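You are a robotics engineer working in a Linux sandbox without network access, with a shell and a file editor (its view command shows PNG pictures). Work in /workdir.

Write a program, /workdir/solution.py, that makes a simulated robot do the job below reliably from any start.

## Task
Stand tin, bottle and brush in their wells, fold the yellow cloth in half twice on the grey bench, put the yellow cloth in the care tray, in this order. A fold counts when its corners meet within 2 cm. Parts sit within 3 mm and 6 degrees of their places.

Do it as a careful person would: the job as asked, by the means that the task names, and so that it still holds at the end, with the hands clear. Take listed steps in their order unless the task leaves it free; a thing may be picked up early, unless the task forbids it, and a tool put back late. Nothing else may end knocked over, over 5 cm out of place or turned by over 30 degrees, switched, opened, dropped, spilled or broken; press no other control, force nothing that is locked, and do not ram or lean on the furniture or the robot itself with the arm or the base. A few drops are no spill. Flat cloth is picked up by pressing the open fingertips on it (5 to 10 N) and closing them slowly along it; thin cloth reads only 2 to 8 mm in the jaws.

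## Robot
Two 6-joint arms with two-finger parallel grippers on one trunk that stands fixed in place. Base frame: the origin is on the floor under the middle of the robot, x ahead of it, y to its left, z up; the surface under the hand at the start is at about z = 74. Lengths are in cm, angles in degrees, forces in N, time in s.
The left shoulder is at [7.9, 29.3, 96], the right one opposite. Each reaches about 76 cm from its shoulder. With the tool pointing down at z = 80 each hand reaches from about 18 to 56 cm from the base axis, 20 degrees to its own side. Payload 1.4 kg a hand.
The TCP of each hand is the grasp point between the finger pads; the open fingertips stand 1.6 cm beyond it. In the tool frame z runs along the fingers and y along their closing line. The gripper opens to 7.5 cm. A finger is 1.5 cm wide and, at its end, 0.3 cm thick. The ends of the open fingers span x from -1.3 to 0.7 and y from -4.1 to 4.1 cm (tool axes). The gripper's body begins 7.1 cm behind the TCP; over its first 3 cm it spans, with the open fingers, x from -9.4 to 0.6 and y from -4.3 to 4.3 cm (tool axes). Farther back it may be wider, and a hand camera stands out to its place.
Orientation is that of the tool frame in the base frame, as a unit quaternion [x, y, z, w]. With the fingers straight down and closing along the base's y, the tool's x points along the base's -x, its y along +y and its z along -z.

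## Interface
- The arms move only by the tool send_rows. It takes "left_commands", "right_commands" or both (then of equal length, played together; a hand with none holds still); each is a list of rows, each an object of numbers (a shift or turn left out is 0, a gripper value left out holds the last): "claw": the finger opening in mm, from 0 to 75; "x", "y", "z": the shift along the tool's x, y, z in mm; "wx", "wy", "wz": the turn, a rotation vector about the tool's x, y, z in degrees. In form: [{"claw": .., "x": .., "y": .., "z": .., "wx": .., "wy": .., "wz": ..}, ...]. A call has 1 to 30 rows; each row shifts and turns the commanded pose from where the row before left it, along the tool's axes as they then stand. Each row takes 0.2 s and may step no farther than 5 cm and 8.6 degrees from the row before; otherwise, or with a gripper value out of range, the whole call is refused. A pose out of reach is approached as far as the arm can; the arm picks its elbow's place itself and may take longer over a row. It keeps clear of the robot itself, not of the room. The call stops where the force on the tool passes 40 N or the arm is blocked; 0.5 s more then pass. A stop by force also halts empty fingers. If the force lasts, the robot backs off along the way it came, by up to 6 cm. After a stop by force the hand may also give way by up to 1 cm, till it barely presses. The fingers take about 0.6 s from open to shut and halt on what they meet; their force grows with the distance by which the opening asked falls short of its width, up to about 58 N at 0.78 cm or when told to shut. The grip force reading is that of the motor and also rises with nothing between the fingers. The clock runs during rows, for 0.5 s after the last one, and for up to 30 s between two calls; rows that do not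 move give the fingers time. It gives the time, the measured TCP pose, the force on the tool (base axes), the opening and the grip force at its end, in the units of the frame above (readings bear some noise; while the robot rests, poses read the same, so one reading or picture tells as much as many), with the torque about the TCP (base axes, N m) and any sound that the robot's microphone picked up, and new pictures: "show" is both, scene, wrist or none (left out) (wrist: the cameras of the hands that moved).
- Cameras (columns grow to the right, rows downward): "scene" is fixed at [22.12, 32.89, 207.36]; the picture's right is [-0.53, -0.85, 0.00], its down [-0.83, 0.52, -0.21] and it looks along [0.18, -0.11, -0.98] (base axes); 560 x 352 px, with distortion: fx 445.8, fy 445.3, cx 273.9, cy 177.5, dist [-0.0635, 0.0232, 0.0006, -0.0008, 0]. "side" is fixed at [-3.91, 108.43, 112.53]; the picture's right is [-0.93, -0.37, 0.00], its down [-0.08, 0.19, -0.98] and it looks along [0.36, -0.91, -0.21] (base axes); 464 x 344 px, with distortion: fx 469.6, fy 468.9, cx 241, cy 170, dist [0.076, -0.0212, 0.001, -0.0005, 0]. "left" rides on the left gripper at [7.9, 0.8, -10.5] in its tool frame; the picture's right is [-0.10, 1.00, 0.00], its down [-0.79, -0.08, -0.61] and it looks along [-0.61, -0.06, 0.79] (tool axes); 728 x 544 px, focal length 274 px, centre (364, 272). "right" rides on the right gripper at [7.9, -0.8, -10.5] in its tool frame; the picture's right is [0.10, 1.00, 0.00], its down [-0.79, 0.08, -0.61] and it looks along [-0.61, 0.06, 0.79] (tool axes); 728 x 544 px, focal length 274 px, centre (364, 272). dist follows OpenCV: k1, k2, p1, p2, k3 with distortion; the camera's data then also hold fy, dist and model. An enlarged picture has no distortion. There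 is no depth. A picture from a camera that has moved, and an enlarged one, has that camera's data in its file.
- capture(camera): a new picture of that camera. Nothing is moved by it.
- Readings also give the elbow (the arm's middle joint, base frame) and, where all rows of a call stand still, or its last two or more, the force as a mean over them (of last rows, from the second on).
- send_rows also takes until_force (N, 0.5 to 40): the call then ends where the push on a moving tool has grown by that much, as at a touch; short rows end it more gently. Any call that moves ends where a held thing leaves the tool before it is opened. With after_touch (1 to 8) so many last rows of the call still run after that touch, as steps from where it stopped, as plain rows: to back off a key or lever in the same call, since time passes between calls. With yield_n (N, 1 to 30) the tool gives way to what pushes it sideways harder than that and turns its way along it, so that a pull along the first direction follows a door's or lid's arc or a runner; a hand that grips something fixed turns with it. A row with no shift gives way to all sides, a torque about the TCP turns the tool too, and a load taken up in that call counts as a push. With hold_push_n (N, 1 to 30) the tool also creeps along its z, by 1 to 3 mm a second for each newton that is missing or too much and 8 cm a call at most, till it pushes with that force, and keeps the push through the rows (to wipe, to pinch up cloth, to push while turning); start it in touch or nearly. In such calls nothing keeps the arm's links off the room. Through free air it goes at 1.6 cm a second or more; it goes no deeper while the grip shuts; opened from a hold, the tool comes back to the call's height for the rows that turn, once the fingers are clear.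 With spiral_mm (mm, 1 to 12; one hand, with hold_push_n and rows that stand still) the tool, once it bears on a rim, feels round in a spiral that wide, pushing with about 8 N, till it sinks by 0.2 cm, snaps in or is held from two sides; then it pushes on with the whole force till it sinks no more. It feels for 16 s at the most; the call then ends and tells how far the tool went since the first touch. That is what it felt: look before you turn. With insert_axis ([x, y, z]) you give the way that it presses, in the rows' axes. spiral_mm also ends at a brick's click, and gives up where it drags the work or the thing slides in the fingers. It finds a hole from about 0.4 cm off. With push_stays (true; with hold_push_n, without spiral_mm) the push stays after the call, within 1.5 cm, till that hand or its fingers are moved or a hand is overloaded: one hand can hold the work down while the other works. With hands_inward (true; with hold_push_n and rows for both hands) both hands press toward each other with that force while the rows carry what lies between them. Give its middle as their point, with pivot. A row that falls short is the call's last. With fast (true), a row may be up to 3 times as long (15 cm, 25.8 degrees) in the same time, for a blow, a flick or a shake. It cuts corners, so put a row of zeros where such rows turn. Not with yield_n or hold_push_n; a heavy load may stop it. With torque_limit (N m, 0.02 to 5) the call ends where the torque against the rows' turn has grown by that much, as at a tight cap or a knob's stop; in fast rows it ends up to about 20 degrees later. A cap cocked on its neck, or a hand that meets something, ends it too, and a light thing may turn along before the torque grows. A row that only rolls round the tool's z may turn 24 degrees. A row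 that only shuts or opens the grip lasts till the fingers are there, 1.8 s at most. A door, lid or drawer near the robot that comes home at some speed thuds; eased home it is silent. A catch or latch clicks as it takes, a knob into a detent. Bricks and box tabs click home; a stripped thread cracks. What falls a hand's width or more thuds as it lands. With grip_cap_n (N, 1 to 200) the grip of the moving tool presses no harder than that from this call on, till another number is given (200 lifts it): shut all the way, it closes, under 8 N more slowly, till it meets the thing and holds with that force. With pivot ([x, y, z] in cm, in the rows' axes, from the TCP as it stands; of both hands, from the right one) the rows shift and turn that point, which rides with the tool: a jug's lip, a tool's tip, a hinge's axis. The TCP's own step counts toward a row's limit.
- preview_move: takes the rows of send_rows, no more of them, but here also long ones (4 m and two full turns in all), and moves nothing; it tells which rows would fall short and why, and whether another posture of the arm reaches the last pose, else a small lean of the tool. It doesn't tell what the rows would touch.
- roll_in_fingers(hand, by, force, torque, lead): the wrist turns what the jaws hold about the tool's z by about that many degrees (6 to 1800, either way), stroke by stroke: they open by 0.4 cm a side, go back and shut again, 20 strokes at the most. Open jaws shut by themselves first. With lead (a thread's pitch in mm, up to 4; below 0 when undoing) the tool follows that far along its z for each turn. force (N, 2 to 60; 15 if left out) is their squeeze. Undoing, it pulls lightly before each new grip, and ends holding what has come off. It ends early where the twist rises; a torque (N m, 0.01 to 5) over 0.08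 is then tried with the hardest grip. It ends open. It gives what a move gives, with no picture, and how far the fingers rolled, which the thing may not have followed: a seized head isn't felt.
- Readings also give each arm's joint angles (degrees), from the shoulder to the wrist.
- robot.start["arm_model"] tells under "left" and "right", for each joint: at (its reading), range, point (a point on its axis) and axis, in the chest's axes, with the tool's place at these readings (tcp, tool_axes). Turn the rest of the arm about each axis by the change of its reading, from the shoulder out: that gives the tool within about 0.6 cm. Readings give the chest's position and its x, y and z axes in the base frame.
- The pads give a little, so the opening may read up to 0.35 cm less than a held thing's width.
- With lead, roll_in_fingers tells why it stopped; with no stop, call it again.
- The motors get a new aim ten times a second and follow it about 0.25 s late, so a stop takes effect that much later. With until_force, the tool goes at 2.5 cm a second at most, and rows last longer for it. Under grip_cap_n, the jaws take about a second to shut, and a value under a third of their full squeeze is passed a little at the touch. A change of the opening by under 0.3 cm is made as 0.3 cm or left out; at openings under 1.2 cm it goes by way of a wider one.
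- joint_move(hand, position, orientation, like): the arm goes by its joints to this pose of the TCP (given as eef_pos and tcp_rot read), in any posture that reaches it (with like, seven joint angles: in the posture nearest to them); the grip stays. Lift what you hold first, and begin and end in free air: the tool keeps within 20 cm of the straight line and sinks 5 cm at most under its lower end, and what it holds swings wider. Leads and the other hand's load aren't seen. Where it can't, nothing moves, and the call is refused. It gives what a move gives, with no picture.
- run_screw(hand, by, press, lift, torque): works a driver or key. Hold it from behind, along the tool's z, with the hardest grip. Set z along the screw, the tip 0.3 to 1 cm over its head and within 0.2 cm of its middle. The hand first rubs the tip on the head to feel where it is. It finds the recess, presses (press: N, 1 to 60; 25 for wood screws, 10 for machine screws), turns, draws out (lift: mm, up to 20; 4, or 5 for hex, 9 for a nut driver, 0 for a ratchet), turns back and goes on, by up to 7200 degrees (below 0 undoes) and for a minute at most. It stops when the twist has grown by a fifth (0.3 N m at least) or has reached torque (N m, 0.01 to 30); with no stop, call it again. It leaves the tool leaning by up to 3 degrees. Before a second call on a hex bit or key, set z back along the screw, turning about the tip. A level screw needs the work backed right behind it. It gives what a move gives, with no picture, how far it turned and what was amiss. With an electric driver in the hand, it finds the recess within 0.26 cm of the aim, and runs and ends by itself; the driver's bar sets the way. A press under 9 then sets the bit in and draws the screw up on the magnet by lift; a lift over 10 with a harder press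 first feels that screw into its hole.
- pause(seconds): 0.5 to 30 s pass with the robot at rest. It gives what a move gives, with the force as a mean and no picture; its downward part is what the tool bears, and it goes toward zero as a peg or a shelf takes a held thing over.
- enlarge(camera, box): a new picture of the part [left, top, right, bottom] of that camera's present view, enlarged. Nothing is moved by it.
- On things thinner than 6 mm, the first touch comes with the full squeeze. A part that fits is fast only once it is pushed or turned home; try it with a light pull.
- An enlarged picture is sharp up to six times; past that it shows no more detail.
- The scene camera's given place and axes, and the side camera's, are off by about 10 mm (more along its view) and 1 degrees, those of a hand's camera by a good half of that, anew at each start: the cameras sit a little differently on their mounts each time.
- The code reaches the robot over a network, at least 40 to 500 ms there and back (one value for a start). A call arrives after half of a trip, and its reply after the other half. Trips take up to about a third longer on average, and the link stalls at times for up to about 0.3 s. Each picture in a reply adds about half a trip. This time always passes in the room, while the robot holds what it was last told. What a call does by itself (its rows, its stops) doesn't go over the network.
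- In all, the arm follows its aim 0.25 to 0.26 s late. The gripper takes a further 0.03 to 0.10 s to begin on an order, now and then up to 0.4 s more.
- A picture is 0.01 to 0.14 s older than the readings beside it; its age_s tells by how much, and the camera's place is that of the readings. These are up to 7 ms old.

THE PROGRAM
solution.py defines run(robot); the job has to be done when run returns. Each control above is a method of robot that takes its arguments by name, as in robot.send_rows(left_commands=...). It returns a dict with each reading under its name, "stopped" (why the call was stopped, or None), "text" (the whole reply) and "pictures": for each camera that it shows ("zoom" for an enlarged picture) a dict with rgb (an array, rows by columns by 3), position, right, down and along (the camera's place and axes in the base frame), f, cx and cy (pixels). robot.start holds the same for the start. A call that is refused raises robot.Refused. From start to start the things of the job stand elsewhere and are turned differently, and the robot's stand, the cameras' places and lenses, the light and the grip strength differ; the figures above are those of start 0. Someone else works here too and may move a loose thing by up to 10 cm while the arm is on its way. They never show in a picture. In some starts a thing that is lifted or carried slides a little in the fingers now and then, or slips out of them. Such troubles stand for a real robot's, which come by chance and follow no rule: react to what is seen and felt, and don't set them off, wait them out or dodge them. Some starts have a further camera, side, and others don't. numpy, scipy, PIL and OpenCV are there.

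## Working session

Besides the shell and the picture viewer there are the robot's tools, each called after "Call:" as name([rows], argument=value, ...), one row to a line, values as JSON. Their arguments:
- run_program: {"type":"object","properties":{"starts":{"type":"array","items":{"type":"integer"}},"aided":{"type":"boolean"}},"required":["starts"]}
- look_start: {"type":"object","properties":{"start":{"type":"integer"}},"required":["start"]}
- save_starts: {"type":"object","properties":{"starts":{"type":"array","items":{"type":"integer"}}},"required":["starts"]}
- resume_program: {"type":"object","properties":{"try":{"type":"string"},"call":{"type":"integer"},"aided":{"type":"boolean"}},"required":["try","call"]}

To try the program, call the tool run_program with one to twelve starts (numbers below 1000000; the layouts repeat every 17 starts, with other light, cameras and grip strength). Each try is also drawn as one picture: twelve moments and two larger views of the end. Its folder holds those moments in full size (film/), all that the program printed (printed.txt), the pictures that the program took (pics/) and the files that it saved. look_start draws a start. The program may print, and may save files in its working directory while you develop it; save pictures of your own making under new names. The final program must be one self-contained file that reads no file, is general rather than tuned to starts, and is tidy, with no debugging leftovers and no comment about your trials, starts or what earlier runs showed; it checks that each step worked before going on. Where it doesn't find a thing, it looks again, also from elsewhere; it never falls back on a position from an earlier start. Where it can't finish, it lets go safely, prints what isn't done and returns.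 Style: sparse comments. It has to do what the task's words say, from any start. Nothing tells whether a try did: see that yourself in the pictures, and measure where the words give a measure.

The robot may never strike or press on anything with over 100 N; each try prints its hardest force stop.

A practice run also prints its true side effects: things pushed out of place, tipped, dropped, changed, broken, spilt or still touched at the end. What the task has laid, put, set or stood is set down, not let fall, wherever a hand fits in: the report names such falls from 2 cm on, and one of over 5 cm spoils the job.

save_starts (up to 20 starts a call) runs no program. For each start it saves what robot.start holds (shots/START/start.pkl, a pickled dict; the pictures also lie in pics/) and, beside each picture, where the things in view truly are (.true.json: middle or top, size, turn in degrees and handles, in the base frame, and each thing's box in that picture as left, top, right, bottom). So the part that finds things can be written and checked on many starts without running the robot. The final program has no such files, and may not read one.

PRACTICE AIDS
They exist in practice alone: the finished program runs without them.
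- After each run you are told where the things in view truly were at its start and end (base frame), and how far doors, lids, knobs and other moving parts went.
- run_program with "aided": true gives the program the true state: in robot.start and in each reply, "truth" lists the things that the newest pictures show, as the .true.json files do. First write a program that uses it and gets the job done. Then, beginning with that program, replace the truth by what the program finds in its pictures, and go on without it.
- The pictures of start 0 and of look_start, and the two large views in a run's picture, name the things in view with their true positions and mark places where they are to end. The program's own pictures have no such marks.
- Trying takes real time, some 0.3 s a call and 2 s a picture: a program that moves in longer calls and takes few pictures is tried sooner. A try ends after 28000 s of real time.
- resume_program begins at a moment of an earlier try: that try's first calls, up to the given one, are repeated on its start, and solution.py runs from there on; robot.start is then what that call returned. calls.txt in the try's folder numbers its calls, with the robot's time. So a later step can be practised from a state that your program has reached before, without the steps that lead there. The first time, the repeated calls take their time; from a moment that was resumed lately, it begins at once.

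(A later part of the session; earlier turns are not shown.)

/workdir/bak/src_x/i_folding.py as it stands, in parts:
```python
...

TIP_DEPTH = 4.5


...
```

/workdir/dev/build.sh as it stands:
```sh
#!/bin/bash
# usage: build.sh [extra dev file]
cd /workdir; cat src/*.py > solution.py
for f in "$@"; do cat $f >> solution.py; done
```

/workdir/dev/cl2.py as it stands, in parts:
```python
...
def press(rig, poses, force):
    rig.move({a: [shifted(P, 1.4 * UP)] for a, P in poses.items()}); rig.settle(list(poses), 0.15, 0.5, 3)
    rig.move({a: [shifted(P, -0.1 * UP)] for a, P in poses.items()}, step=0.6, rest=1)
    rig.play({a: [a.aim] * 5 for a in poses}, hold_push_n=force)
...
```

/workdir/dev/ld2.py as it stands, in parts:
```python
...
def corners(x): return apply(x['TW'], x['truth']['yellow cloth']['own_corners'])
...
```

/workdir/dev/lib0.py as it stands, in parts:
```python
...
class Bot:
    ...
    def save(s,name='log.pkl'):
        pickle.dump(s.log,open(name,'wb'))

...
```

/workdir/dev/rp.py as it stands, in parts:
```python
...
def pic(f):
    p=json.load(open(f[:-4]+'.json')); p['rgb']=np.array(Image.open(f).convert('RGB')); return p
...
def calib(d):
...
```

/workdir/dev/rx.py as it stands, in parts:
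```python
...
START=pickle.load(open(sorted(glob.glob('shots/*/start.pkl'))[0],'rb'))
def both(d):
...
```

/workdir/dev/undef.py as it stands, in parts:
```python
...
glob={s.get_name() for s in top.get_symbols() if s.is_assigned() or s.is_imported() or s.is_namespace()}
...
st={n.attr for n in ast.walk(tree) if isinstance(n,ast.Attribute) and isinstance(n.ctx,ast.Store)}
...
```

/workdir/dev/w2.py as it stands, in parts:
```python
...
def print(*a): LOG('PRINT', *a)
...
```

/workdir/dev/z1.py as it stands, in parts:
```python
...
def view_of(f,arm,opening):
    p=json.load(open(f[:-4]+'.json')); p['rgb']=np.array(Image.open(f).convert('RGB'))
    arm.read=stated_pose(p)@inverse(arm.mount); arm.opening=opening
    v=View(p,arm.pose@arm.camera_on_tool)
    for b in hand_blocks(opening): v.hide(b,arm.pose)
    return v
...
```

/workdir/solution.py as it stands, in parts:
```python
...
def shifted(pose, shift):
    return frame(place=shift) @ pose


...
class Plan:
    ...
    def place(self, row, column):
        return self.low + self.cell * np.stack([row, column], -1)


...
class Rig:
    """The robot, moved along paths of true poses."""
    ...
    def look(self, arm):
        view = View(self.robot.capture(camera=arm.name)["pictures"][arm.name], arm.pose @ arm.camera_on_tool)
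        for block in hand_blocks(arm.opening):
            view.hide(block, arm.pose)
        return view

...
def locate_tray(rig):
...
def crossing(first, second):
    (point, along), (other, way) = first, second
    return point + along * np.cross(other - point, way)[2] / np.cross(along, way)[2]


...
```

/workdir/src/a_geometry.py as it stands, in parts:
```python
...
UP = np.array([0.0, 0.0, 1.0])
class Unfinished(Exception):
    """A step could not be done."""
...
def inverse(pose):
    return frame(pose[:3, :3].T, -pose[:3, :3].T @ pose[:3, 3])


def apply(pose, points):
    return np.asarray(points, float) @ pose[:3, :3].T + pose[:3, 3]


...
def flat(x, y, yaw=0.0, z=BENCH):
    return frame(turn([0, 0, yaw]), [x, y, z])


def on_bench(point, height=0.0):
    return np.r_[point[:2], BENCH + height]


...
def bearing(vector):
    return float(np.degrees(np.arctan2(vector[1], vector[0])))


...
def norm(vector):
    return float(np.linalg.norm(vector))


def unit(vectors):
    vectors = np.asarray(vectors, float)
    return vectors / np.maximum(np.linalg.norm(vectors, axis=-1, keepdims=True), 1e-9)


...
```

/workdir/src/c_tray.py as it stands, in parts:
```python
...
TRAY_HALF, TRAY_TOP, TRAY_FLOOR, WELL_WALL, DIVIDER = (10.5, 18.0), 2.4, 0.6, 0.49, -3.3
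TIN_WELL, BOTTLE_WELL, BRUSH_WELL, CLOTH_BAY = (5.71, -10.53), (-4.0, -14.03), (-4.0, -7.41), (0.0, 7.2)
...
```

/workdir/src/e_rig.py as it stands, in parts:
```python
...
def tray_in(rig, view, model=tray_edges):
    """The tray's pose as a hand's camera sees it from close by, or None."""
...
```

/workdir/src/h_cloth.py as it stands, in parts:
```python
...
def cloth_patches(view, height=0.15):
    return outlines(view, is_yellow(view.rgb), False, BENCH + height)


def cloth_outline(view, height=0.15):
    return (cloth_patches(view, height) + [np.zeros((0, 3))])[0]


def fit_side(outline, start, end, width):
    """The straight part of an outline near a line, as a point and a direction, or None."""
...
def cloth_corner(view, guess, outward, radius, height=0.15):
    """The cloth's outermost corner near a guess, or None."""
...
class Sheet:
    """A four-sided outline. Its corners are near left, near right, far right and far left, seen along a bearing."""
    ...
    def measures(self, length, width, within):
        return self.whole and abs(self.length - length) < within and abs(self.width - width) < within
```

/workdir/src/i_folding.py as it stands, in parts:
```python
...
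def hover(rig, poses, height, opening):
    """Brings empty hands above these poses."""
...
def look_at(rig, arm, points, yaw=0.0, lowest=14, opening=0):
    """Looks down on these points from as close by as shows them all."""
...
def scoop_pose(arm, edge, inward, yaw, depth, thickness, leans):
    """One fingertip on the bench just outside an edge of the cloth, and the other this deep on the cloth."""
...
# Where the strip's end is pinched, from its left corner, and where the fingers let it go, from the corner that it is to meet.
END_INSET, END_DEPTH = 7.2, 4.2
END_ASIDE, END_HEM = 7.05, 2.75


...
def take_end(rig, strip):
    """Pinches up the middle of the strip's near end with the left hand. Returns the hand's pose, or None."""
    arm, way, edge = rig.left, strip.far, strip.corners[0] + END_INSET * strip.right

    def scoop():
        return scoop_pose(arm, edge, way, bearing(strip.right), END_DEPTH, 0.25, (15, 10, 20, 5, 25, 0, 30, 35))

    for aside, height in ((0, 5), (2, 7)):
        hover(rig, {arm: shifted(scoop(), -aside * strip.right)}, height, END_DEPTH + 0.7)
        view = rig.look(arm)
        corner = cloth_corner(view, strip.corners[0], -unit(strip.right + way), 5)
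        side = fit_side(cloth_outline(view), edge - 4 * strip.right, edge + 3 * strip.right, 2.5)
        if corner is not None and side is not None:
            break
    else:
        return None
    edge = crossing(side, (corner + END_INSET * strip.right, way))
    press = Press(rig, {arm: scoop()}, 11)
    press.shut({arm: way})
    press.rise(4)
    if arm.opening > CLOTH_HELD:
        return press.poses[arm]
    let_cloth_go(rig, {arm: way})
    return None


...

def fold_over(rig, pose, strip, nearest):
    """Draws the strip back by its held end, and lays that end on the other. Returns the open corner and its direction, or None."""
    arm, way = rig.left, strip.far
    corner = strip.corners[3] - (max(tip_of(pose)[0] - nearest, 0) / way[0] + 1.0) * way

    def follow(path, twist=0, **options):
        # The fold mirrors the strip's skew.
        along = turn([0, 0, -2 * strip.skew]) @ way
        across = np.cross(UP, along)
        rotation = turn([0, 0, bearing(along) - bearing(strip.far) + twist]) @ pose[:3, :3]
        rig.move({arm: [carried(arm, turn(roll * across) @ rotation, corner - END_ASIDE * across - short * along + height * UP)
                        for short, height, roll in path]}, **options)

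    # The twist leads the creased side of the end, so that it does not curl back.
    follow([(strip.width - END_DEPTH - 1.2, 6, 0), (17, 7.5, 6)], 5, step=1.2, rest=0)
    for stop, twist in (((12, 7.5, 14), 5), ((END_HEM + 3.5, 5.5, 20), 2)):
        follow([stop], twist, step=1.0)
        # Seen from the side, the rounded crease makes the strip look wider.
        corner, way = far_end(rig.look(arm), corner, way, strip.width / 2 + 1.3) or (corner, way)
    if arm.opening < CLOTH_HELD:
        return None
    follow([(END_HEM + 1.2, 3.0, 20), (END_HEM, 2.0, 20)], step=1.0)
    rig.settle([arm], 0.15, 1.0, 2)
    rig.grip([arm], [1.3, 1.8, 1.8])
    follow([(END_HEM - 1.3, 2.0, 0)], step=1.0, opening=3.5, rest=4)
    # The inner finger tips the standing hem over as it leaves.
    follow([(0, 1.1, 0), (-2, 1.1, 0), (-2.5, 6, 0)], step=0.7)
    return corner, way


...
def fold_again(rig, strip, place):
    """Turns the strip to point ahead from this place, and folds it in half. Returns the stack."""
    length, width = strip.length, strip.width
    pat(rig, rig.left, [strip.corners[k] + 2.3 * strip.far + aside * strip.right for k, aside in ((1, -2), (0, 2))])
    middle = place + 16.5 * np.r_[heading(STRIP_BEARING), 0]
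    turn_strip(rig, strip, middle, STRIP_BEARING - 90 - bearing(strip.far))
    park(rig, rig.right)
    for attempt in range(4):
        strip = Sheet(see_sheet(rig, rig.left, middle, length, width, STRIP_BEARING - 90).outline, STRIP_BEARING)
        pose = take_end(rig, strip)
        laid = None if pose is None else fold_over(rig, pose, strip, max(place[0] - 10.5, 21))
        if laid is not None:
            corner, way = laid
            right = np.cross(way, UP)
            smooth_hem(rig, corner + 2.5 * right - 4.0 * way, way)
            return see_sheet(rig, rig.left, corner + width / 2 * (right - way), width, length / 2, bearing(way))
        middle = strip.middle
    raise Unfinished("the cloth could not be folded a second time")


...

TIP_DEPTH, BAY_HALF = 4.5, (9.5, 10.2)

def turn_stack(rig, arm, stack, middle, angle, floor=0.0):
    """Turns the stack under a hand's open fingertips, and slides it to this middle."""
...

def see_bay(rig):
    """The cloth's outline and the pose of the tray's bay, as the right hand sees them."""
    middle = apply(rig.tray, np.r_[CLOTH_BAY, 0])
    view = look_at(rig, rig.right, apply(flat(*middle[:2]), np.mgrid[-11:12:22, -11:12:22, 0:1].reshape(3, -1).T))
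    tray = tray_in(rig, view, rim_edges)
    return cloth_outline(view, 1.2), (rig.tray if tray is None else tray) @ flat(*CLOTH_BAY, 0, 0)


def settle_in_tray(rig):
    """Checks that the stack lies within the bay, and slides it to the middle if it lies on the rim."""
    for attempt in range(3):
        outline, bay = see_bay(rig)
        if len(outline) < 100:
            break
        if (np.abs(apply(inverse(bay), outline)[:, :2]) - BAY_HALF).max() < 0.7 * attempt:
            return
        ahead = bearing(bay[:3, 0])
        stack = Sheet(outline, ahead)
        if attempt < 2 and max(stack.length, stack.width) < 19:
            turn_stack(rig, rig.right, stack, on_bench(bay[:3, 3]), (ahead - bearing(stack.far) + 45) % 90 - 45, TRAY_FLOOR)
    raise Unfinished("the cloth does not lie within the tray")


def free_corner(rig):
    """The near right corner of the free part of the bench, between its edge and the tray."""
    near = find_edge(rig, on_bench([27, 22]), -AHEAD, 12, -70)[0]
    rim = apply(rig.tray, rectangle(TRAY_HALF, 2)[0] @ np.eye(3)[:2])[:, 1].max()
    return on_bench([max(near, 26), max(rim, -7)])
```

```bash
cd /workdir && python3 - <<'E'
import re
p='src/i_folding.py'; s=open(p).read()
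a=s.index('def see_bay'); b=s.index('def free_corner')
s=s[:a]+'''def see_bay(rig):
    """The cloth's outline and the pose of the tray's bay as the right hand sees them, and how far the cloth reaches beyond the bay."""
    middle = apply(rig.tray, np.r_[CLOTH_BAY, 0])
    for lowest in (14, 20):
        view = look_at(rig, rig.right, apply(flat(*middle[:2]), np.mgrid[-11:12:22, -11:12:22, 0:1].reshape(3, -1).T), 0, lowest)
        outline = np.concatenate(cloth_patches(view, 1.2) + [np.zeros((0, 3))])
        outline = outline[np.linalg.norm(outline - middle, axis=1) < 19]
        if len(outline) > 100:
            tray = tray_in(rig, view, rim_edges)
            bay = (rig.tray if tray is None else tray) @ flat(*CLOTH_BAY, 0, 0)
            points = apply(inverse(bay), outline)[:, :2]
            return outline, bay, max((BAY_LOW - points).max(), (points - BAY_HIGH).max())
    raise Unfinished("the cloth was not seen in the tray")


def settle_in_tray(rig):
    """Checks that the stack lies within the bay, and slides it a little way toward the middle if it lies on the rim."""
    outline, bay, beyond = see_bay(rig)
    ahead = bearing(bay[:3, 0])
    stack = Sheet(outline, ahead)
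    if beyond > 0 and stack.measures(15, 15, 3):
        shift, angle = on_bench(bay[:3, 3]) - stack.middle, (ahead - bearing(stack.far) + 45) % 90 - 45
        turn_stack(rig, rig.right, stack, stack.middle + shift * min(2.5 / norm(shift), 1), np.clip(angle, -20, 20), TRAY_FLOOR)
        beyond = see_bay(rig)[2]
    if beyond > 1.2:
        raise Unfinished("the cloth does not lie within the tray")


'''+s[b:]
s=s.replace('TIP_DEPTH, BAY_HALF = 4.5, (9.5, 10.2)','TIP_DEPTH = 4.5\nBAY_LOW, BAY_HIGH = (-9.55, -10.3), (10.3, 10.3)')
open(p,'w').write(s)
E
dev/build.sh; cat dev/rp.py | head -40
cat > dev/rn.py <<'E'
import sys; sys.path.insert(0,'dev')
from rx import *
from multiprocessing import Pool
def one(d):
  try:
    n=int(d[-3:]); L=calib(d) if n<144 else both(d)[0]
    fs=sorted(glob.glob(d+'/pics/*_left.png'))[-6:]
    sh=Sheet(cloth_outline(view_of(fs[1],L,0.0),0.4),12); w=sh.far
    v=view_of(fs[2],L,4.9); c=cloth_corner(v,sh.corners[0],-unit(sh.right+w),5); o=cloth_outline(v)
    e=sh.corners[0]+7.2*sh.right
    side=fit_side(o,e-4*sh.right,e+3*sh.right,2.5)
    near=o[np.linalg.norm(o-c,axis=1)<3]; al=(near-side[0])@np.cross(UP,side[1]); la=-(near-c)@sh.right
    res=[al[la>la.max()-t].min() for t in (0.15,0.25,0.35)]
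    diag=(al-la).min()+la.max()
    return '%d short %s diag %.2f'%(n,np.round(res,2),diag)
  except Exception as x: return '%s %r'%(d,x)
ds=[d for d in sorted(glob.glob('runs/07[789]_start*')) if int(d[-3:]) not in (153,155)]
with Pool(4) as p:
    for r in p.imap(one,ds): print(r,flush=True)
E
timeout 50 python3 dev/rn.py; nproc
```

```text
import sys; sys.path.insert(0,'dev')
from z1 import *
import copy, os
def pic(f):
    p=json.load(open(f[:-4]+'.json')); p['rgb']=np.array(Image.open(f).convert('RGB')); return p
START=None
def calib(d):
    global START
    if os.path.exists('/tmp/cal_%s.pkl'%d.split('/')[-1]):
        a=Arm.__new__(Arm); a.__dict__.update(pickle.load(open('/tmp/cal_%s.pkl'%d.split('/')[-1],'rb'))); return a
    if START is None: START=pickle.load(open(sorted(glob.glob('shots/*/start.pkl'))[0],'rb'))
    class Rb:
        start=START
        def capture(s,camera): return {'pictures':{'scene':pic(sorted(glob.glob(d+'/pics/*_scene.png'))[1])}}
    rig=Rig(Rb()); locate_tray(rig); arm=rig.left; br=None
    for f in sorted(glob.glob(d+'/pics/*_left.png'))[1:9]:
        v=view_of(f,arm,7.49); rig.sight_tray(arm,v); br=v.rgb if br is None else np.maximum(br,v.rgb)
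        if len(arm.sightings)==6: break
    v.rgb,v.hidden=br,np.zeros_like(v.hidden); arm.fit_fingers(v,7.49)
    pickle.dump(arm.__dict__,open('/tmp/cal_%s.pkl'%d.split('/')[-1],'wb'))
    return arm
if __name__=='__main__':
    for d in sorted(glob.glob('runs/%s_start*'%sys.argv[1])):
        a=calib(d); print(d,a.errors[:12],[f[-12:-9] for f in sorted(glob.glob(d+'/pics/*_left.png'))[7:]],flush=True)
120 short [-0. -0. -0.] diag 0.10
121 short [0.6 0.1 0. ] diag 0.27
122 short [0.9 0.9 0.9] diag 0.51
123 short [0.8 0.8 0.8] diag 0.46
124 short [-0. -0. -0.] diag 0.05
125 short [0.6 0.6 0.3] diag 0.33
126 short [0.8 0.7 0.7] diag 0.47
127 short [1.1 1.1 1.1] diag 0.89
128 short [0.8 0.8 0. ] diag 0.36
129 short [0.8 0.8 0. ] diag 0.38
130 short [0.6 0.1 0. ] diag 0.33
131 short [ 0.1 -0.  -0. ] diag 0.09
132 short [ 0.2 -0.  -0. ] diag 0.23
133 short [0.8 0.8 0.8] diag 0.64
134 short [-0.  -0.1 -0.1] diag 0.06
135 short [0.1 0.1 0.1] diag 0.22
136 short [-0.  -0.2 -0.2] diag -0.02
137 short [0.1 0.  0. ] diag 0.09
138 short [ 0.1 -0.  -0.1] diag 0.14
139 short [1.1 0.1 0.1] diag 0.33
140 short [0.9 0.1 0. ] diag 0.33
141 short [0.1 0.1 0.1] diag 0.21
142 short [-0.  -0.1 -0.1] diag 0.08
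143 short [ 0.5  0.  -0.1] diag 0.22
144 short [ 0. -0. -0.] diag 0.04
145 short [1.2 1.1 1.1] diag 0.61
146 short [0.1 0.  0. ] diag 0.10
147 short [-0. -0. -0.] diag 0.11
148 short [ 0.6 -0.  -0. ] diag 0.19
149 short [ 0.1 -0.1 -0.1] diag 0.09
150 short [-0.  -0.1 -0.1] diag 0.01
151 short [1.1 1.1 1.1] diag 0.63
152 short [ 0.  -0.1 -0.1] diag 0.13
154 short [0.1 0.1 0.1] diag 0.22
2
```

```bash
cd /workdir && python3 - <<'E'
p='src/i_folding.py'; s=open(p).read()
def rep(a,b):
    global s
    assert s.count(a)==1,a
    s=s.replace(a,b)
rep('''END_INSET, END_DEPTH = 7.2, 4.2
END_ASIDE, END_HEM = 7.05, 2.75
''','''END_INSET, END_ASIDE = 7.2, 7.05
# The depth of that pinch and the hem that it leaves: for even layers, and where the upper one ends short of the lower.
EVEN_PINCH, DEEP_PINCH = (4.2, 2.75), (5.0, 4.15)
''')
rep('''Returns the hand's pose, or None."""
    arm, way, edge = rig.left, strip.far, strip.corners[0] + END_INSET * strip.right

    def scoop():
        return scoop_pose(arm, edge, way, bearing(strip.right), END_DEPTH, 0.25, (15, 10, 20, 5, 25, 0, 30, 35))

    for aside, height in ((0, 5), (2, 7)):
        hover(rig, {arm: shifted(scoop(), -aside * strip.right)}, height, END_DEPTH + 0.7)
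        view = rig.look(arm)
        corner = cloth_corner(view, strip.corners[0], -unit(strip.right + way), 5)
        side = fit_side(cloth_outline(view), edge - 4 * strip.right, edge + 3 * strip.right, 2.5)
''','''Returns the hand's pose and the pinch's depth and hem, or None."""
    arm, way, edge = rig.left, strip.far, strip.corners[0] + END_INSET * strip.right
    depth, hem = EVEN_PINCH

    def scoop():
        return scoop_pose(arm, edge, way, bearing(strip.right), depth, 0.25, (15, 10, 20, 5, 25, 0, 30, 35))

    for aside, height in ((0, 5), (2, 7)):
        hover(rig, {arm: shifted(scoop(), -aside * strip.right)}, height, depth + 0.7)
        view = rig.look(arm)
        outline, corner = cloth_outline(view), cloth_corner(view, strip.corners[0], -unit(strip.right + way), 5)
        side = fit_side(outline, edge - 4 * strip.right, edge + 3 * strip.right, 2.5)
''')
rep('''    edge = crossing(side, (corner + END_INSET * strip.right, way))
''','''    edge = crossing(side, (corner + END_INSET * strip.right, way))
    near = outline[np.linalg.norm(outline - corner, axis=1) < 3]
    leftmost = near[near @ strip.right < (near @ strip.right).min() + 0.35]
    if ((leftmost - side[0]) @ np.cross(UP, side[1])).min() > 0.55:
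        depth, hem = DEEP_PINCH
        hover(rig, {arm: scoop()}, 4, depth + 0.7)
''')
rep('''        return press.poses[arm]
''','''        return press.poses[arm], depth, hem
''')
rep('def fold_over(rig, pose, strip, nearest):','def fold_over(rig, strip, nearest, pose, depth, hem):')
rep('strip.width - END_DEPTH - 1.2','strip.width - depth - 1.2')
s=s.replace('END_HEM','hem')
rep('''        pose = take_end(rig, strip)
        laid = None if pose is None else fold_over(rig, pose, strip, max(place[0] - 10.5, 21))
''','''        hold = take_end(rig, strip)
        laid = None if hold is None else fold_over(rig, strip, max(place[0] - 10.5, 21), *hold)
''')
open(p,'w').write(s)
E
dev/build.sh; python3 dev/undef.py | grep -v "unused local"; grep -n "END_DEPTH\|BAY_HALF\|STATES" solution.py; cp -r src bak/src_z
cat > dev/rb.py <<'E'
import sys; sys.path.insert(0,'dev')
from rx import *
import solution as S
for n in (144,149,152):
    d=glob.glob('runs/079_start%d'%n)[0]; L,R=both(d)
    v=view_of(sorted(glob.glob(d+'/pics/*_right.png'))[-1],R,0.0)
    sc=sorted(glob.glob(d+'/pics/*_scene.png'))
    class Rb:
        start=START
        def capture(s,camera): return {'pictures':{'scene':pic(sc[-1])}}
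    rig=Rig(Rb()); locate_tray(rig); rig.arms=rig.left,rig.right=L,R
    S.look_at=lambda *a,**k: v
    o,b,x=S.see_bay(rig); st=S.Sheet(o,bearing(b[:3,0])); print(n,len(o),x,st.length,st.width,st.whole)
E
timeout 40 python3 dev/rb.py
```

```text
unused globals ['run']
stored never read set()
max line 140
144 274 -0.5873885623650388 14.786147250054972 15.153572560098944 False
149 383 -0.9499267867032763 14.55899179222649 15.465577690022391 True
152 289 -0.773262631639593 14.50924332433329 17.118289642041297 False
```

```bash
cd /workdir && sed -i 's/if beyond > 0 and stack.measures(15, 15, 3):/if beyond > 0 and 12 < min(stack.length, stack.width) and max(stack.length, stack.width) < 18:/' src/i_folding.py && dev/build.sh && python3 dev/undef.py | grep -v "unused local"; rm -rf bak/src_z; cp -r src bak/src_z
```

```text
unused globals ['run']
stored never read set()
max line 140
```

Call:
run_program(starts=[156,157,158,159,160,161,162,163,164,165,166])

```text
start 156: the program ran to its end; ended at 550 s after 362 calls; force stops 0; side effects: none; picture: runs/082_start156/film.png
truly, at the start (base frame, cm): green wax tin middle [37.1, -15.5, 75.2], turned -101.0 degrees; wooden polishing brush middle [39.1, -28.6, 75.4], turned -126.0 degrees; leather cream bottle middle [42.6, -36.1, 77.4], turned -73.0 degrees; yellow cloth middle [54.0, 18.8, 74.1], its own corners [[37.0, 33.1, 74.1], [39.7, 2.9, 74.1], [70.0, 5.0, 74.1], [67.3, 35.2, 74.1]], 100% lying open; grey bench top [73.7, -9.7, 74.0], turned -90.0 degrees; care tray top [57.5, -17.0, 74.6], turned -90.0 degrees
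truly, at the end (base frame, cm): green wax tin middle [63.1, -34.7, 75.8], turned -131.0 degrees; wooden polishing brush middle [53.5, -31.5, 76.0], turned -90.0 degrees; leather cream bottle middle [53.4, -38.2, 78.0], turned -53.0 degrees; yellow cloth middle [58.0, -16.6, 75.0], its own corners [[52.6, -8.1, 74.8], [52.1, -8.8, 75.3], [51.9, -9.1, 75.5], [50.8, -8.1, 74.7]], 28% lying open; grey bench top [73.7, -9.7, 74.0], turned -90.0 degrees; care tray top [57.5, -17.0, 74.6], turned -90.0 degrees; glue brush middle [14.2, 70.6, 76.3], turned -170.0 degrees; white charger middle [27.7, 81.8, 86.6], turned -90.0 degrees; crusted glue pot middle [-8.1, 79.6, 81.3], turned 180.0 degrees; glue-caked board middle [-8.3, 79.6, 77.0], turned -179.0 degrees
All steps are done.

start 157: the program ran to its end; ended at 515 s after 379 calls; force stops 0; side effects: none; picture: runs/082_start157/film.png
truly, at the start (base frame, cm): green wax tin middle [39.8, -11.7, 75.2], turned -80.0 degrees; wooden polishing brush middle [40.3, -25.4, 75.4], turned -136.0 degrees; leather cream bottle middle [42.4, -36.7, 77.4], turned -73.0 degrees; yellow cloth middle [53.2, 19.4, 74.1], its own corners [[37.5, 35.1, 74.1], [37.6, 4.8, 74.1], [67.9, 4.3, 74.1], [67.9, 34.5, 74.1]], 100% lying open; grey bench top [73.7, -9.7, 74.0], turned -90.0 degrees; care tray top [57.5, -17.0, 74.6], turned -90.0 degrees
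truly, at the end (base frame, cm): green wax tin middle [63.1, -34.7, 75.8], turned -105.0 degrees; wooden polishing brush middle [53.5, -31.6, 76.0], turned -90.0 degrees; leather cream bottle middle [53.4, -38.2, 78.0], turned -73.0 degrees; yellow cloth middle [58.1, -17.4, 75.1], its own corners [[51.4, -10.0, 74.9], [51.1, -10.2, 75.2], [51.0, -10.4, 75.6], [50.8, -10.2, 74.7]], 26% lying open; grey bench top [73.7, -9.7, 74.0], turned -90.0 degrees; care tray top [57.5, -17.0, 74.6], turned -90.0 degrees; wooden care tray middle [57.5, -24.2, 75.2], turned -90.0 degrees
All steps are done.

start 158: the program ran to its end; ended at 467 s after 324 calls; force stops 0; side effects: none; picture: runs/082_start158/film.png
truly, at the start (base frame, cm): green wax tin middle [39.3, -16.3, 75.2], turned -105.0 degrees; wooden polishing brush middle [40.0, -29.9, 75.4], turned 47.0 degrees; leather cream bottle middle [40.9, -39.4, 77.4], turned -84.0 degrees; yellow cloth middle [54.2, 11.4, 74.1], its own corners [[38.5, 27.0, 74.1], [38.6, -3.2, 74.1], [69.0, -3.7, 74.1], [68.9, 26.6, 74.1]], 100% lying open; grey bench top [73.7, -9.7, 74.0], turned -90.0 degrees; care tray top [57.5, -17.0, 74.6], turned -90.0 degrees; wooden care tray middle [57.5, -24.2, 75.2], turned -90.0 degrees
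truly, at the end (base frame, cm): green wax tin middle [63.1, -34.8, 75.8], turned -136.0 degrees; wooden polishing brush middle [53.4, -31.6, 76.0], turned 90.0 degrees; leather cream bottle middle [53.5, -38.2, 78.0], turned -84.0 degrees; yellow cloth middle [57.3, -17.0, 75.2], its own corners [[49.9, -10.1, 74.9], [50.3, -9.4, 75.5], [50.1, -10.2, 75.7], [50.0, -10.2, 74.7]], 26% lying open; grey bench top [73.7, -9.7, 74.0], turned -90.0 degrees; care tray top [57.5, -17.0, 74.6], turned -90.0 degrees; glue brush middle [14.2, 70.6, 76.3], turned -170.0 degrees; white charger middle [27.7, 81.8, 86.6], turned -90.0 degrees; wooden care tray middle [57.5, -24.2, 75.2], turned -90.0 degrees; glue-caked board middle [-8.3, 79.6, 77.0], turned -179.0 degrees
All steps are done.

start 159: the program ran to its end; ended at 537 s after 367 calls; force stops 0; side effects: none; picture: runs/082_start159/film.png
truly, at the start (base frame, cm): green wax tin middle [35.3, -5.2, 75.2], turned -113.0 degrees; wooden polishing brush middle [34.1, -18.5, 75.4], turned -114.0 degrees; leather cream bottle middle [36.0, -28.0, 77.4], turned -86.0 degrees; yellow cloth middle [53.0, 25.0, 74.1], its own corners [[33.6, 35.8, 74.1], [42.0, 6.7, 74.1], [71.3, 14.5, 74.1], [63.0, 43.6, 74.1]], 100% lying open; grey bench top [68.8, 0.3, 74.0], turned -90.0 degrees; care tray top [52.5, -7.0, 74.6], turned -90.0 degrees; wooden care tray middle [52.5, -14.2, 75.2], turned -90.0 degrees
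truly, at the end (base frame, cm): green wax tin middle [58.1, -24.8, 75.8], turned -153.0 degrees; wooden polishing brush middle [48.6, -21.6, 76.0], turned -90.0 degrees; leather cream bottle middle [48.4, -28.3, 78.0], turned -90.0 degrees; yellow cloth middle [52.4, -8.0, 75.1], its own corners [[44.5, -2.3, 74.9], [44.4, -1.7, 75.3], [43.8, -2.3, 75.4], [43.5, -2.5, 74.7]], 28% lying open; grey bench top [68.8, 0.3, 74.0], turned -90.0 degrees; care tray top [52.5, -7.0, 74.6], turned -90.0 degrees; glue brush middle [9.2, 80.6, 76.3], turned -170.0 degrees; white charger middle [22.7, 91.8, 86.6], turned -90.0 degrees; wooden care tray middle [52.5, -14.2, 75.2], turned -90.0 degrees
All steps are done.

start 160: the program ran to its end; ended at 516 s after 386 calls; force stops 0; side effects: none; picture: runs/082_start160/film.png
truly, at the start (base frame, cm): green wax tin middle [39.6, -16.5, 75.2], turned -90.0 degrees; wooden polishing brush middle [39.1, -28.1, 75.4], turned 129.0 degrees; leather cream bottle middle [39.2, -36.9, 77.4], turned -101.0 degrees; yellow cloth middle [55.9, 14.1, 74.1], its own corners [[36.8, 25.4, 74.1], [44.4, -3.9, 74.1], [74.0, 3.2, 74.1], [66.4, 32.5, 74.1]], 100% lying open; grey bench top [73.7, -9.7, 74.0], turned -90.0 degrees; care tray top [57.5, -17.0, 74.6], turned -90.0 degrees
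truly, at the end (base frame, cm): green wax tin middle [63.0, -34.8, 75.8], turned -135.0 degrees; wooden polishing brush middle [53.6, -31.6, 76.0], turned 90.0 degrees; leather cream bottle middle [53.5, -38.2, 78.0], turned -96.0 degrees; yellow cloth middle [57.4, -16.2, 75.1], its own corners [[50.5, -8.9, 74.8], [49.4, -9.9, 75.5], [49.1, -10.8, 75.6], [49.8, -9.3, 74.7]], 27% lying open; grey bench top [73.7, -9.7, 74.0], turned -90.0 degrees; care tray top [57.5, -17.0, 74.6], turned -90.0 degrees; wooden care tray middle [57.4, -24.2, 75.2], turned -90.0 degrees
All steps are done.

start 161: the program ran to its end; ended at 553 s after 368 calls; force stops 0; side effects: none; picture: runs/082_start161/film.png
truly, at the start (base frame, cm): green wax tin middle [38.9, -13.2, 75.2], turned -73.0 degrees; wooden polishing brush middle [37.7, -28.7, 75.4], turned -7.0 degrees; leather cream bottle middle [41.9, -38.1, 77.4], turned -104.0 degrees; yellow cloth middle [50.4, 15.3, 74.1], its own corners [[33.3, 29.5, 74.1], [36.2, -0.6, 74.1], [66.5, 1.6, 74.1], [63.7, 31.7, 74.1]], 100% lying open; grey bench top [73.7, -9.7, 74.0], turned -90.0 degrees; care tray top [57.5, -17.0, 74.6], turned -90.0 degrees; wooden care tray middle [57.5, -24.2, 75.2], turned -90.0 degrees
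truly, at the end (base frame, cm): green wax tin middle [63.2, -34.8, 75.8], turned -104.0 degrees; wooden polishing brush middle [53.6, -31.6, 76.0], turned -90.0 degrees; leather cream bottle middle [53.4, -38.2, 78.0], turned -104.0 degrees; yellow cloth middle [57.5, -16.7, 75.2], its own corners [[49.3, -9.8, 75.0], [51.8, -9.0, 76.0], [51.3, -9.8, 75.9], [49.3, -9.6, 74.7]], 28% lying open; grey bench top [73.7, -9.7, 74.0], turned -90.0 degrees; care tray top [57.5, -17.0, 74.6], turned -90.0 degrees; wooden care tray middle [57.5, -24.2, 75.2], turned -90.0 degrees
All steps are done.

start 162: the program ran to its end; ended at 623 s after 368 calls; force stops 0; side effects: none; picture: runs/082_start162/film.png
truly, at the start (base frame, cm): green wax tin middle [27.9, -16.7, 75.2], turned -108.0 degrees; wooden polishing brush middle [30.3, -30.4, 75.4], turned 147.0 degrees; leather cream bottle middle [28.3, -40.7, 77.4], turned -88.0 degrees; yellow cloth middle [46.8, 11.5, 74.1], its own corners [[34.2, 29.8, 74.1], [28.7, 0.1, 74.1], [58.5, -6.1, 74.1], [64.0, 23.7, 74.1]], 100% lying open; grey bench top [63.8, -14.7, 74.0], turned -90.0 degrees; care tray top [47.5, -22.0, 74.6], turned -90.0 degrees; wooden care tray middle [47.5, -29.2, 75.2], turned -90.0 degrees
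truly, at the end (base frame, cm): green wax tin middle [53.0, -39.7, 75.8], turned -76.0 degrees; wooden polishing brush middle [43.4, -36.5, 76.0], turned 90.0 degrees; leather cream bottle middle [43.4, -43.1, 78.0], turned -78.0 degrees; yellow cloth middle [49.2, -21.9, 75.0], its own corners [[45.3, -12.5, 74.9], [45.2, -13.3, 75.6], [45.0, -13.6, 75.8], [43.7, -11.9, 74.9]], 28% lying open; grey bench top [63.8, -14.7, 74.0], turned -90.0 degrees; care tray top [47.5, -22.0, 74.6], turned -90.0 degrees; white charger middle [17.7, 76.8, 86.6], turned -90.0 degrees; glue brush middle [4.2, 65.6, 76.3], turned -170.0 degrees; wooden care tray middle [47.5, -29.2, 75.2], turned -90.0 degrees; crusted glue pot middle [-18.1, 74.6, 81.3], turned 180.0 degrees; glue-caked board middle [-18.3, 74.6, 77.0], turned -179.0 degrees
All steps are done.

start 163: the program ran to its end; ended at 723 s after 433 calls; force stops 0; side effects: none; picture: runs/082_start163/film.png
truly, at the start (base frame, cm): green wax tin middle [32.2, -11.1, 75.2], turned -94.0 degrees; wooden polishing brush middle [33.9, -24.1, 75.4], turned 65.0 degrees; leather cream bottle middle [33.9, -32.2, 77.4], turned -118.0 degrees; yellow cloth middle [47.7, 21.5, 74.1], its own corners [[38.1, 41.4, 74.1], [28.2, 12.8, 74.1], [56.7, 2.4, 74.1], [66.6, 31.0, 74.1]], 100% lying open; grey bench top [68.7, -4.7, 74.0], turned -90.0 degrees; care tray top [52.5, -12.0, 74.6], turned -90.0 degrees; wooden care tray middle [52.5, -19.2, 75.2], turned -90.0 degrees
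truly, at the end (base frame, cm): green wax tin middle [58.1, -29.6, 75.8], turned -133.0 degrees; wooden polishing brush middle [48.5, -26.7, 76.0], turned 90.0 degrees; leather cream bottle middle [48.4, -33.3, 78.0], turned -119.0 degrees; yellow cloth middle [51.5, -13.2, 75.1], its own corners [[44.1, -6.3, 74.8], [44.6, -5.9, 75.5], [44.0, -6.7, 75.7], [43.8, -6.5, 74.7]], 27% lying open; grey bench top [68.7, -4.7, 74.0], turned -90.0 degrees; care tray top [52.5, -12.0, 74.6], turned -90.0 degrees; glue brush middle [9.2, 75.6, 76.3], turned -170.0 degrees; white charger middle [22.7, 86.8, 86.6], turned -90.0 degrees; wooden care tray middle [52.5, -19.2, 75.2], turned -90.0 degrees
Not done: put the cloth in the tray (the cloth does not lie within the tray).

start 164: the program ran to its end; ended at 488 s after 364 calls; force stops 0; side effects: none; picture: runs/082_start164/film.png
truly, at the start (base frame, cm): green wax tin middle [40.8, -14.8, 75.2], turned -110.0 degrees; wooden polishing brush middle [39.9, -28.7, 75.4], turned -38.0 degrees; leather cream bottle middle [39.5, -38.2, 77.4], turned -64.0 degrees; yellow cloth middle [56.2, 13.7, 74.1], its own corners [[39.7, 28.5, 74.1], [41.4, -1.7, 74.1], [71.8, -0.5, 74.1], [70.0, 29.7, 74.1]], 100% lying open; grey bench top [73.7, -9.7, 74.0], turned -90.0 degrees; care tray top [57.5, -17.0, 74.6], turned -90.0 degrees; wooden care tray middle [57.5, -24.2, 75.2], turned -90.0 degrees
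truly, at the end (base frame, cm): green wax tin middle [63.2, -34.8, 75.8], turned -132.0 degrees; wooden polishing brush middle [53.3, -31.5, 76.0], turned -90.0 degrees; leather cream bottle middle [53.5, -38.2, 78.0], turned -54.0 degrees; yellow cloth middle [58.7, -16.4, 75.1], its own corners [[52.9, -8.0, 74.8], [53.5, -7.4, 75.6], [52.9, -8.3, 75.6], [52.8, -8.4, 74.7]], 27% lying open; grey bench top [73.7, -9.7, 74.0], turned -90.0 degrees; care tray top [57.5, -17.0, 74.6], turned -90.0 degrees; wooden care tray middle [57.5, -24.2, 75.2], turned -90.0 degrees
truly, parts that move: brown mailer right front ear turns from 90 (shut) to 0 (open) degrees: -0 at the start, -0 to -0 on the way, -0 at the end; brown mailer front wall turns from 90 (shut) to 0 (open) degrees: 0 at the start, 0 to 0 on the way, 0 at the end; brown mailer left front ear turns from 90 (shut) to 0 (open) degrees: -0 at the start, -0 to -0 on the way, -0 at the end
All steps are done.

start 165: the program ran to its end; ended at 485 s after 347 calls; force stops 0; side effects: none; picture: runs/082_start165/film.png
truly, at the start (base frame, cm): green wax tin middle [28.6, -11.1, 75.2], turned -91.0 degrees; wooden polishing brush middle [27.0, -20.4, 75.4], turned -164.0 degrees; leather cream bottle middle [27.4, -34.0, 77.4], turned -68.0 degrees; yellow cloth middle [40.5, 13.2, 74.1], its own corners [[24.7, 28.8, 74.1], [25.0, -1.5, 74.1], [55.3, -1.8, 74.1], [55.1, 28.5, 74.1]], 100% lying open; grey bench top [63.7, -9.7, 74.0], turned -90.0 degrees; care tray top [47.5, -17.0, 74.6], turned -90.0 degrees; wooden care tray middle [47.5, -24.2, 75.2], turned -90.0 degrees
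truly, at the end (base frame, cm): green wax tin middle [53.2, -34.7, 75.8], turned -140.0 degrees; wooden polishing brush middle [43.3, -31.6, 76.0], turned -90.0 degrees; leather cream bottle middle [43.4, -38.3, 78.0], turned -67.0 degrees; yellow cloth middle [47.2, -18.1, 75.1], its own corners [[41.3, -10.5, 74.9], [41.2, -9.4, 75.7], [40.8, -10.5, 75.6], [41.1, -10.1, 74.7]], 27% lying open; grey bench top [63.7, -9.7, 74.0], turned -90.0 degrees; care tray top [47.5, -17.0, 74.6], turned -90.0 degrees; wooden care tray middle [47.5, -24.2, 75.2], turned -90.0 degrees
All steps are done.

start 166: the program ran to its end; ended at 554 s after 387 calls; force stops 0; side effects: none; picture: runs/082_start166/film.png
truly, at the start (base frame, cm): green wax tin middle [22.8, -9.5, 75.2], turned -77.0 degrees; wooden polishing brush middle [25.7, -21.7, 75.4], turned -22.0 degrees; leather cream bottle middle [27.9, -33.0, 77.4], turned -72.0 degrees; yellow cloth middle [41.5, 23.7, 74.1], its own corners [[33.1, 44.2, 74.1], [21.5, 16.2, 74.1], [49.3, 4.1, 74.1], [60.9, 31.9, 74.1]], 100% lying open; grey bench top [58.7, -4.7, 74.0], turned -90.0 degrees; care tray top [42.5, -12.0, 74.6], turned -90.0 degrees; wooden care tray middle [42.5, -19.2, 75.2], turned -90.0 degrees
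truly, at the end (base frame, cm): green wax tin middle [48.1, -29.7, 75.8], turned -126.0 degrees; wooden polishing brush middle [38.3, -26.6, 76.0], turned -90.0 degrees; leather cream bottle middle [38.5, -33.1, 78.0], turned -73.0 degrees; yellow cloth middle [43.0, -11.2, 75.2], its own corners [[37.5, -2.6, 74.8], [37.5, -2.7, 75.4], [37.3, -3.5, 75.6], [37.1, -2.8, 74.7]], 25% lying open; grey bench top [58.7, -4.7, 74.0], turned -90.0 degrees; care tray top [42.5, -12.0, 74.6], turned -90.0 degrees; glue brush middle [-0.8, 75.6, 76.3], turned -170.0 degrees; white charger middle [12.7, 86.8, 86.6], turned -90.0 degrees; wooden care tray middle [42.5, -19.2, 75.2], turned -90.0 degrees
All steps are done.
```

```bash
cd /workdir && for d in runs/082_start1*; do echo $d $(ls $d/pics | tail -12 | tr '\n' ' ' | sed 's/\.png//g; s/[0-9]*_[a-z]*\.json//g'); done; tail -5 runs/082_start163/calls.txt
sed -i "s#^ds=.*#ds=sorted(glob.glob('runs/082_start*'))#" dev/rn.py; timeout 60 python3 dev/rn.py
python3 - <<'E'
import glob
from PIL import Image
import numpy as np
fs=sorted(glob.glob('runs/082_start163/pics/*_right.png'))[-2:]
ims=[Image.open(f).convert('RGB').resize((546,408)) for f in fs]
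for n in (160,161,162):
    fs=sorted(glob.glob('runs/082_start%d/pics/*_left.png'%n))
    ims+=[Image.open(f).convert('RGB').resize((546,408)) for f in (fs[-4],fs[-1])]
ims.append(Image.open(sorted(glob.glob('runs/082_start162/pics/*_right.png'))[-1]).convert('RGB').resize((546,408)))
Image.fromarray(np.concatenate([np.concatenate([np.array(i) for i in ims[k:k+3]],1) for k in (0,3,6)],0)).save('t1.png')
E
```

```text
runs/082_start156 343_left 369_zoom 373_right 375_right 380_right 406_right
runs/082_start157 349_left 374_zoom 378_right 385_right 412_right 424_right
runs/082_start158 305_left 327_zoom 332_right 334_right 339_right 366_right
runs/082_start159 347_left 372_zoom 376_right 378_right 384_right 411_right
runs/082_start160 377_zoom 382_right 384_right 390_right 418_right 430_right
runs/082_start161 350_left 373_zoom 378_right 380_right 385_right 412_right
runs/082_start162 332_left 355_left 379_zoom 383_right 390_right 414_right
runs/082_start163 403_left 428_zoom 432_right 438_right 465_right 482_right
runs/082_start164 341_left 368_zoom 372_right 374_right 380_right 407_right
runs/082_start165 306_left 328_left 352_zoom 356_right 363_right 389_right
runs/082_start166 351_left 372_left 397_zoom 402_right 407_right 430_right
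429 716.2 s send_rows
430 718.5 s send_rows
431 718.8 s capture
432 721.3 s joint_move
433 722.5 s send_rows
156 short [0.1 0.1 0.1] diag 0.16
157 short [0.2 0.1 0.1] diag 0.27
158 short [0.1 0.  0. ] diag 0.14
159 short [-0.  -0.2 -0.2] diag 0.02
160 short [0.1 0.  0. ] diag 0.20
161 short [ 0.1 -0.  -0. ] diag 0.13
162 short [ 0.1  0.1 -0. ] diag 0.21
163 short [0.2 0.1 0.1] diag 0.28
164 short [0.1 0.1 0.1] diag 0.13
165 short [-0.1 -0.1 -0.1] diag -0.01
166 short [0.8 0.  0. ] diag 0.26
```

View /workdir/t1.png

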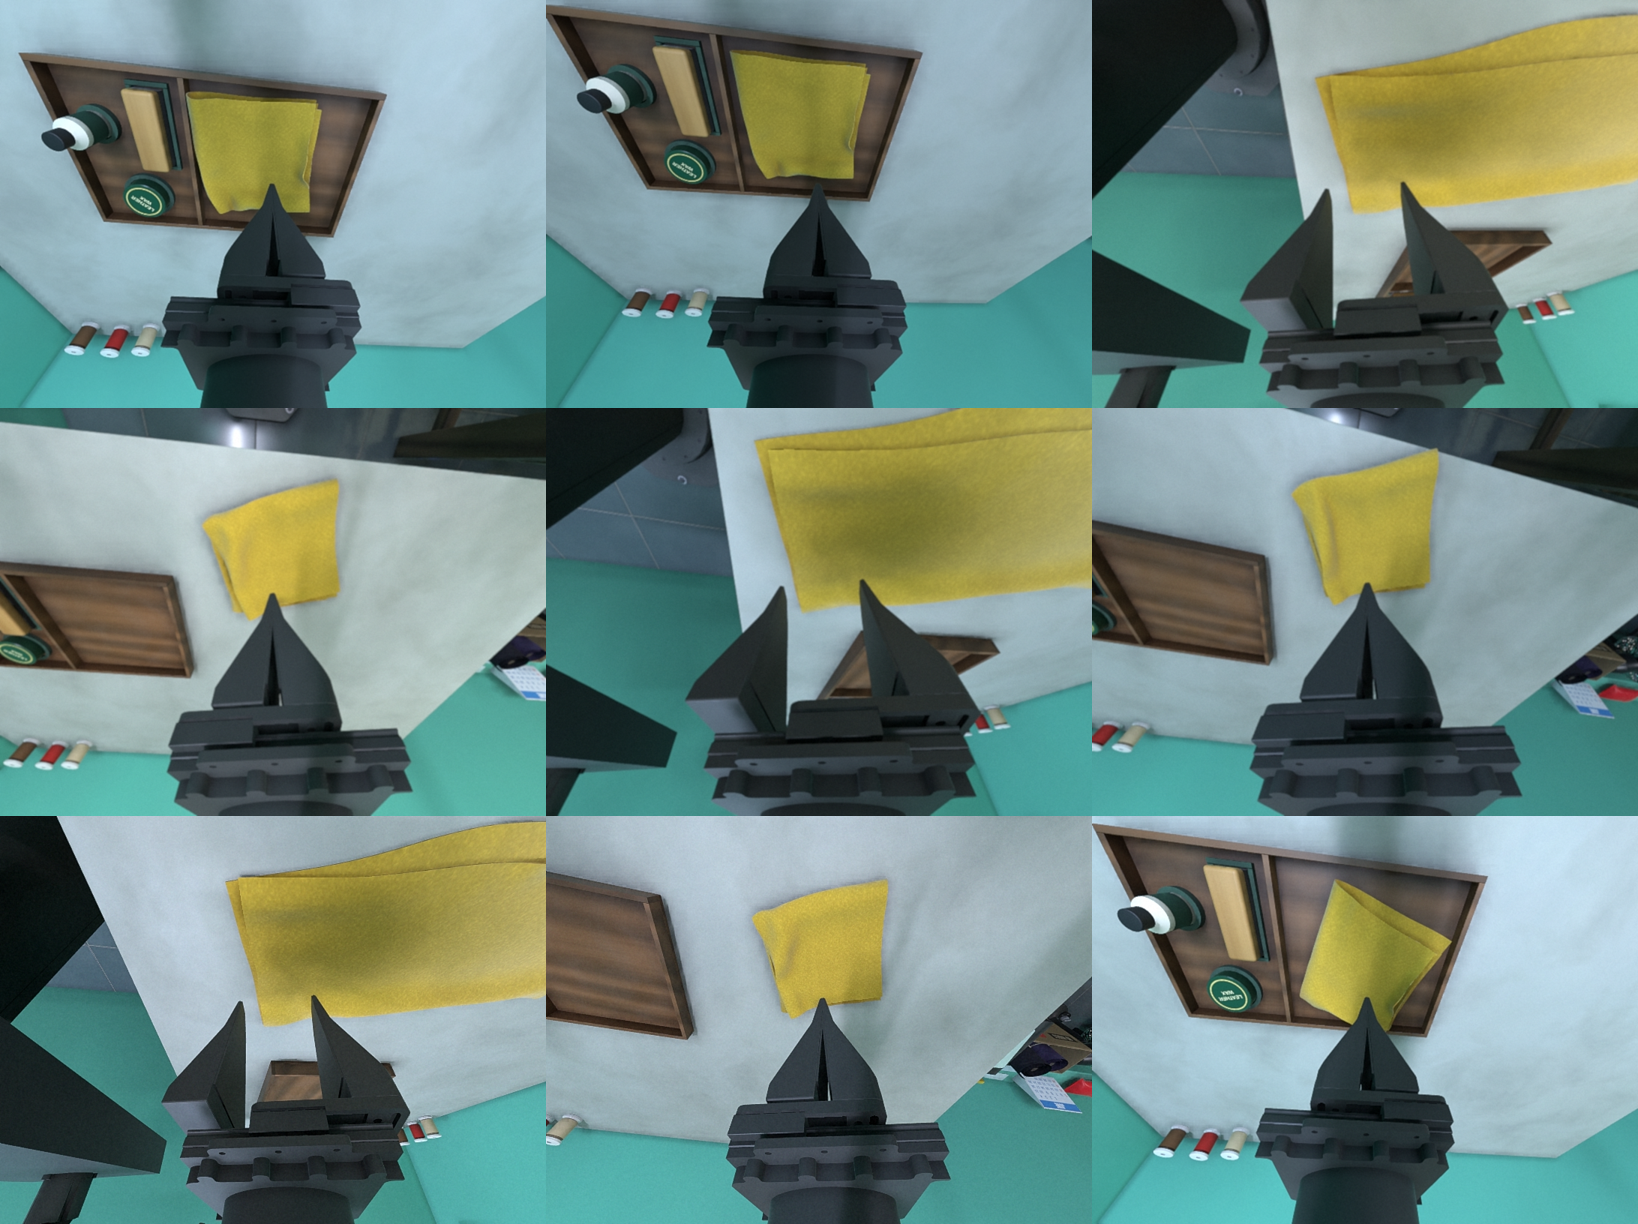

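```bash
cd /workdir && cat > dev/rb.py <<'E'
import sys; sys.path.insert(0,'dev')
from rx import *
import solution as S
from multiprocessing import Pool
np.set_printoptions(precision=1,suppress=True)
def one(n):
    d=glob.glob('runs/082_start%d'%n)[0]; L,R=both(d)
    sc=sorted(glob.glob(d+'/pics/*_scene.png'))
    class Rb:
        start=START
        def capture(s,camera): return {'pictures':{'scene':pic(sc[-1])}}
    rig=Rig(Rb()); locate_tray(rig); rig.arms=rig.left,rig.right=L,R
    for f in sorted(glob.glob(d+'/pics/*_right.png'))[-(1 if n==162 else 2):]:
        v=view_of(f,R,0.0); S.look_at=lambda *a,**k: v
        o,b,x=S.see_bay(rig); st=S.Sheet(o,bearing(b[:3,0]))
        print(n,f[-13:],'%.2f'%x,b[:2,3],'ang %.0f'%(bearing(st.far)-bearing(b[:3,0])),[(len(p),apply(inverse(b),p)[:,:2].min(0),apply(inverse(b),p)[:,:2].max(0)) for p in cloth_patches(v,1.2)],apply(inverse(b),st.corners)[:,:2].ravel(),flush=True)
with Pool(2) as p: p.map(one,(163,160,157,162),1)
E
timeout 30 python3 dev/rb.py
```

```text
160 418_right.png 0.09 [ 54.5 -17.8] ang 7 [(335, array([-9.6, -8.7]), array([8. , 9.2]))] [-9.8  6.7 -7.8 -8.7  7.6 -5.9  6.   7.9]
163 465_right.png 0.34 [ 52.6 -11.1] ang 2 [(379, array([ -9. , -10.6]), array([8.3, 6.2]))] [ -8.9   4.4  -8.5 -10.8   7.6  -9.6   6.9   5.4]
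160 430_right.png -0.81 [ 54.5 -17.4] ang 4 [(333, array([-8.3, -7.7]), array([8.1, 9.5]))] [-8.2  7.8 -7.3 -7.7  9.1 -6.1  8.1  8.1]
157 412_right.png 0.06 [ 58.3 -16.8] ang -4 [(286, array([-7.8, -8.2]), array([10.4,  7. ]))] [-6.6  7.  -7.9 -8.  10.3 -7.9 10.9  6. ]
163 482_right.png 2.92 [ 52.5 -11.4] ang 2 [(390, array([-12.5, -10.1]), array([2.1, 5. ]))] [-12.4   4.2 -12.3 -10.2   1.7  -8.6   1.1   4.5]
157 424_right.png -0.07 [ 58.2 -16.4] ang -2 [(297, array([-7.7, -8.2]), array([10.2,  6.9]))] [-6.9  6.7 -7.8 -8.2 10.2 -7.6 10.3  6.4]
162 414_right.png -0.24 [ 45.9 -24.1] ang -23 [(357, array([-8.5, -8.6]), array([ 9.7, 10.1]))] [-4.   9.9 -8.8 -4.   6.  -9.  12.6  3.4]
```

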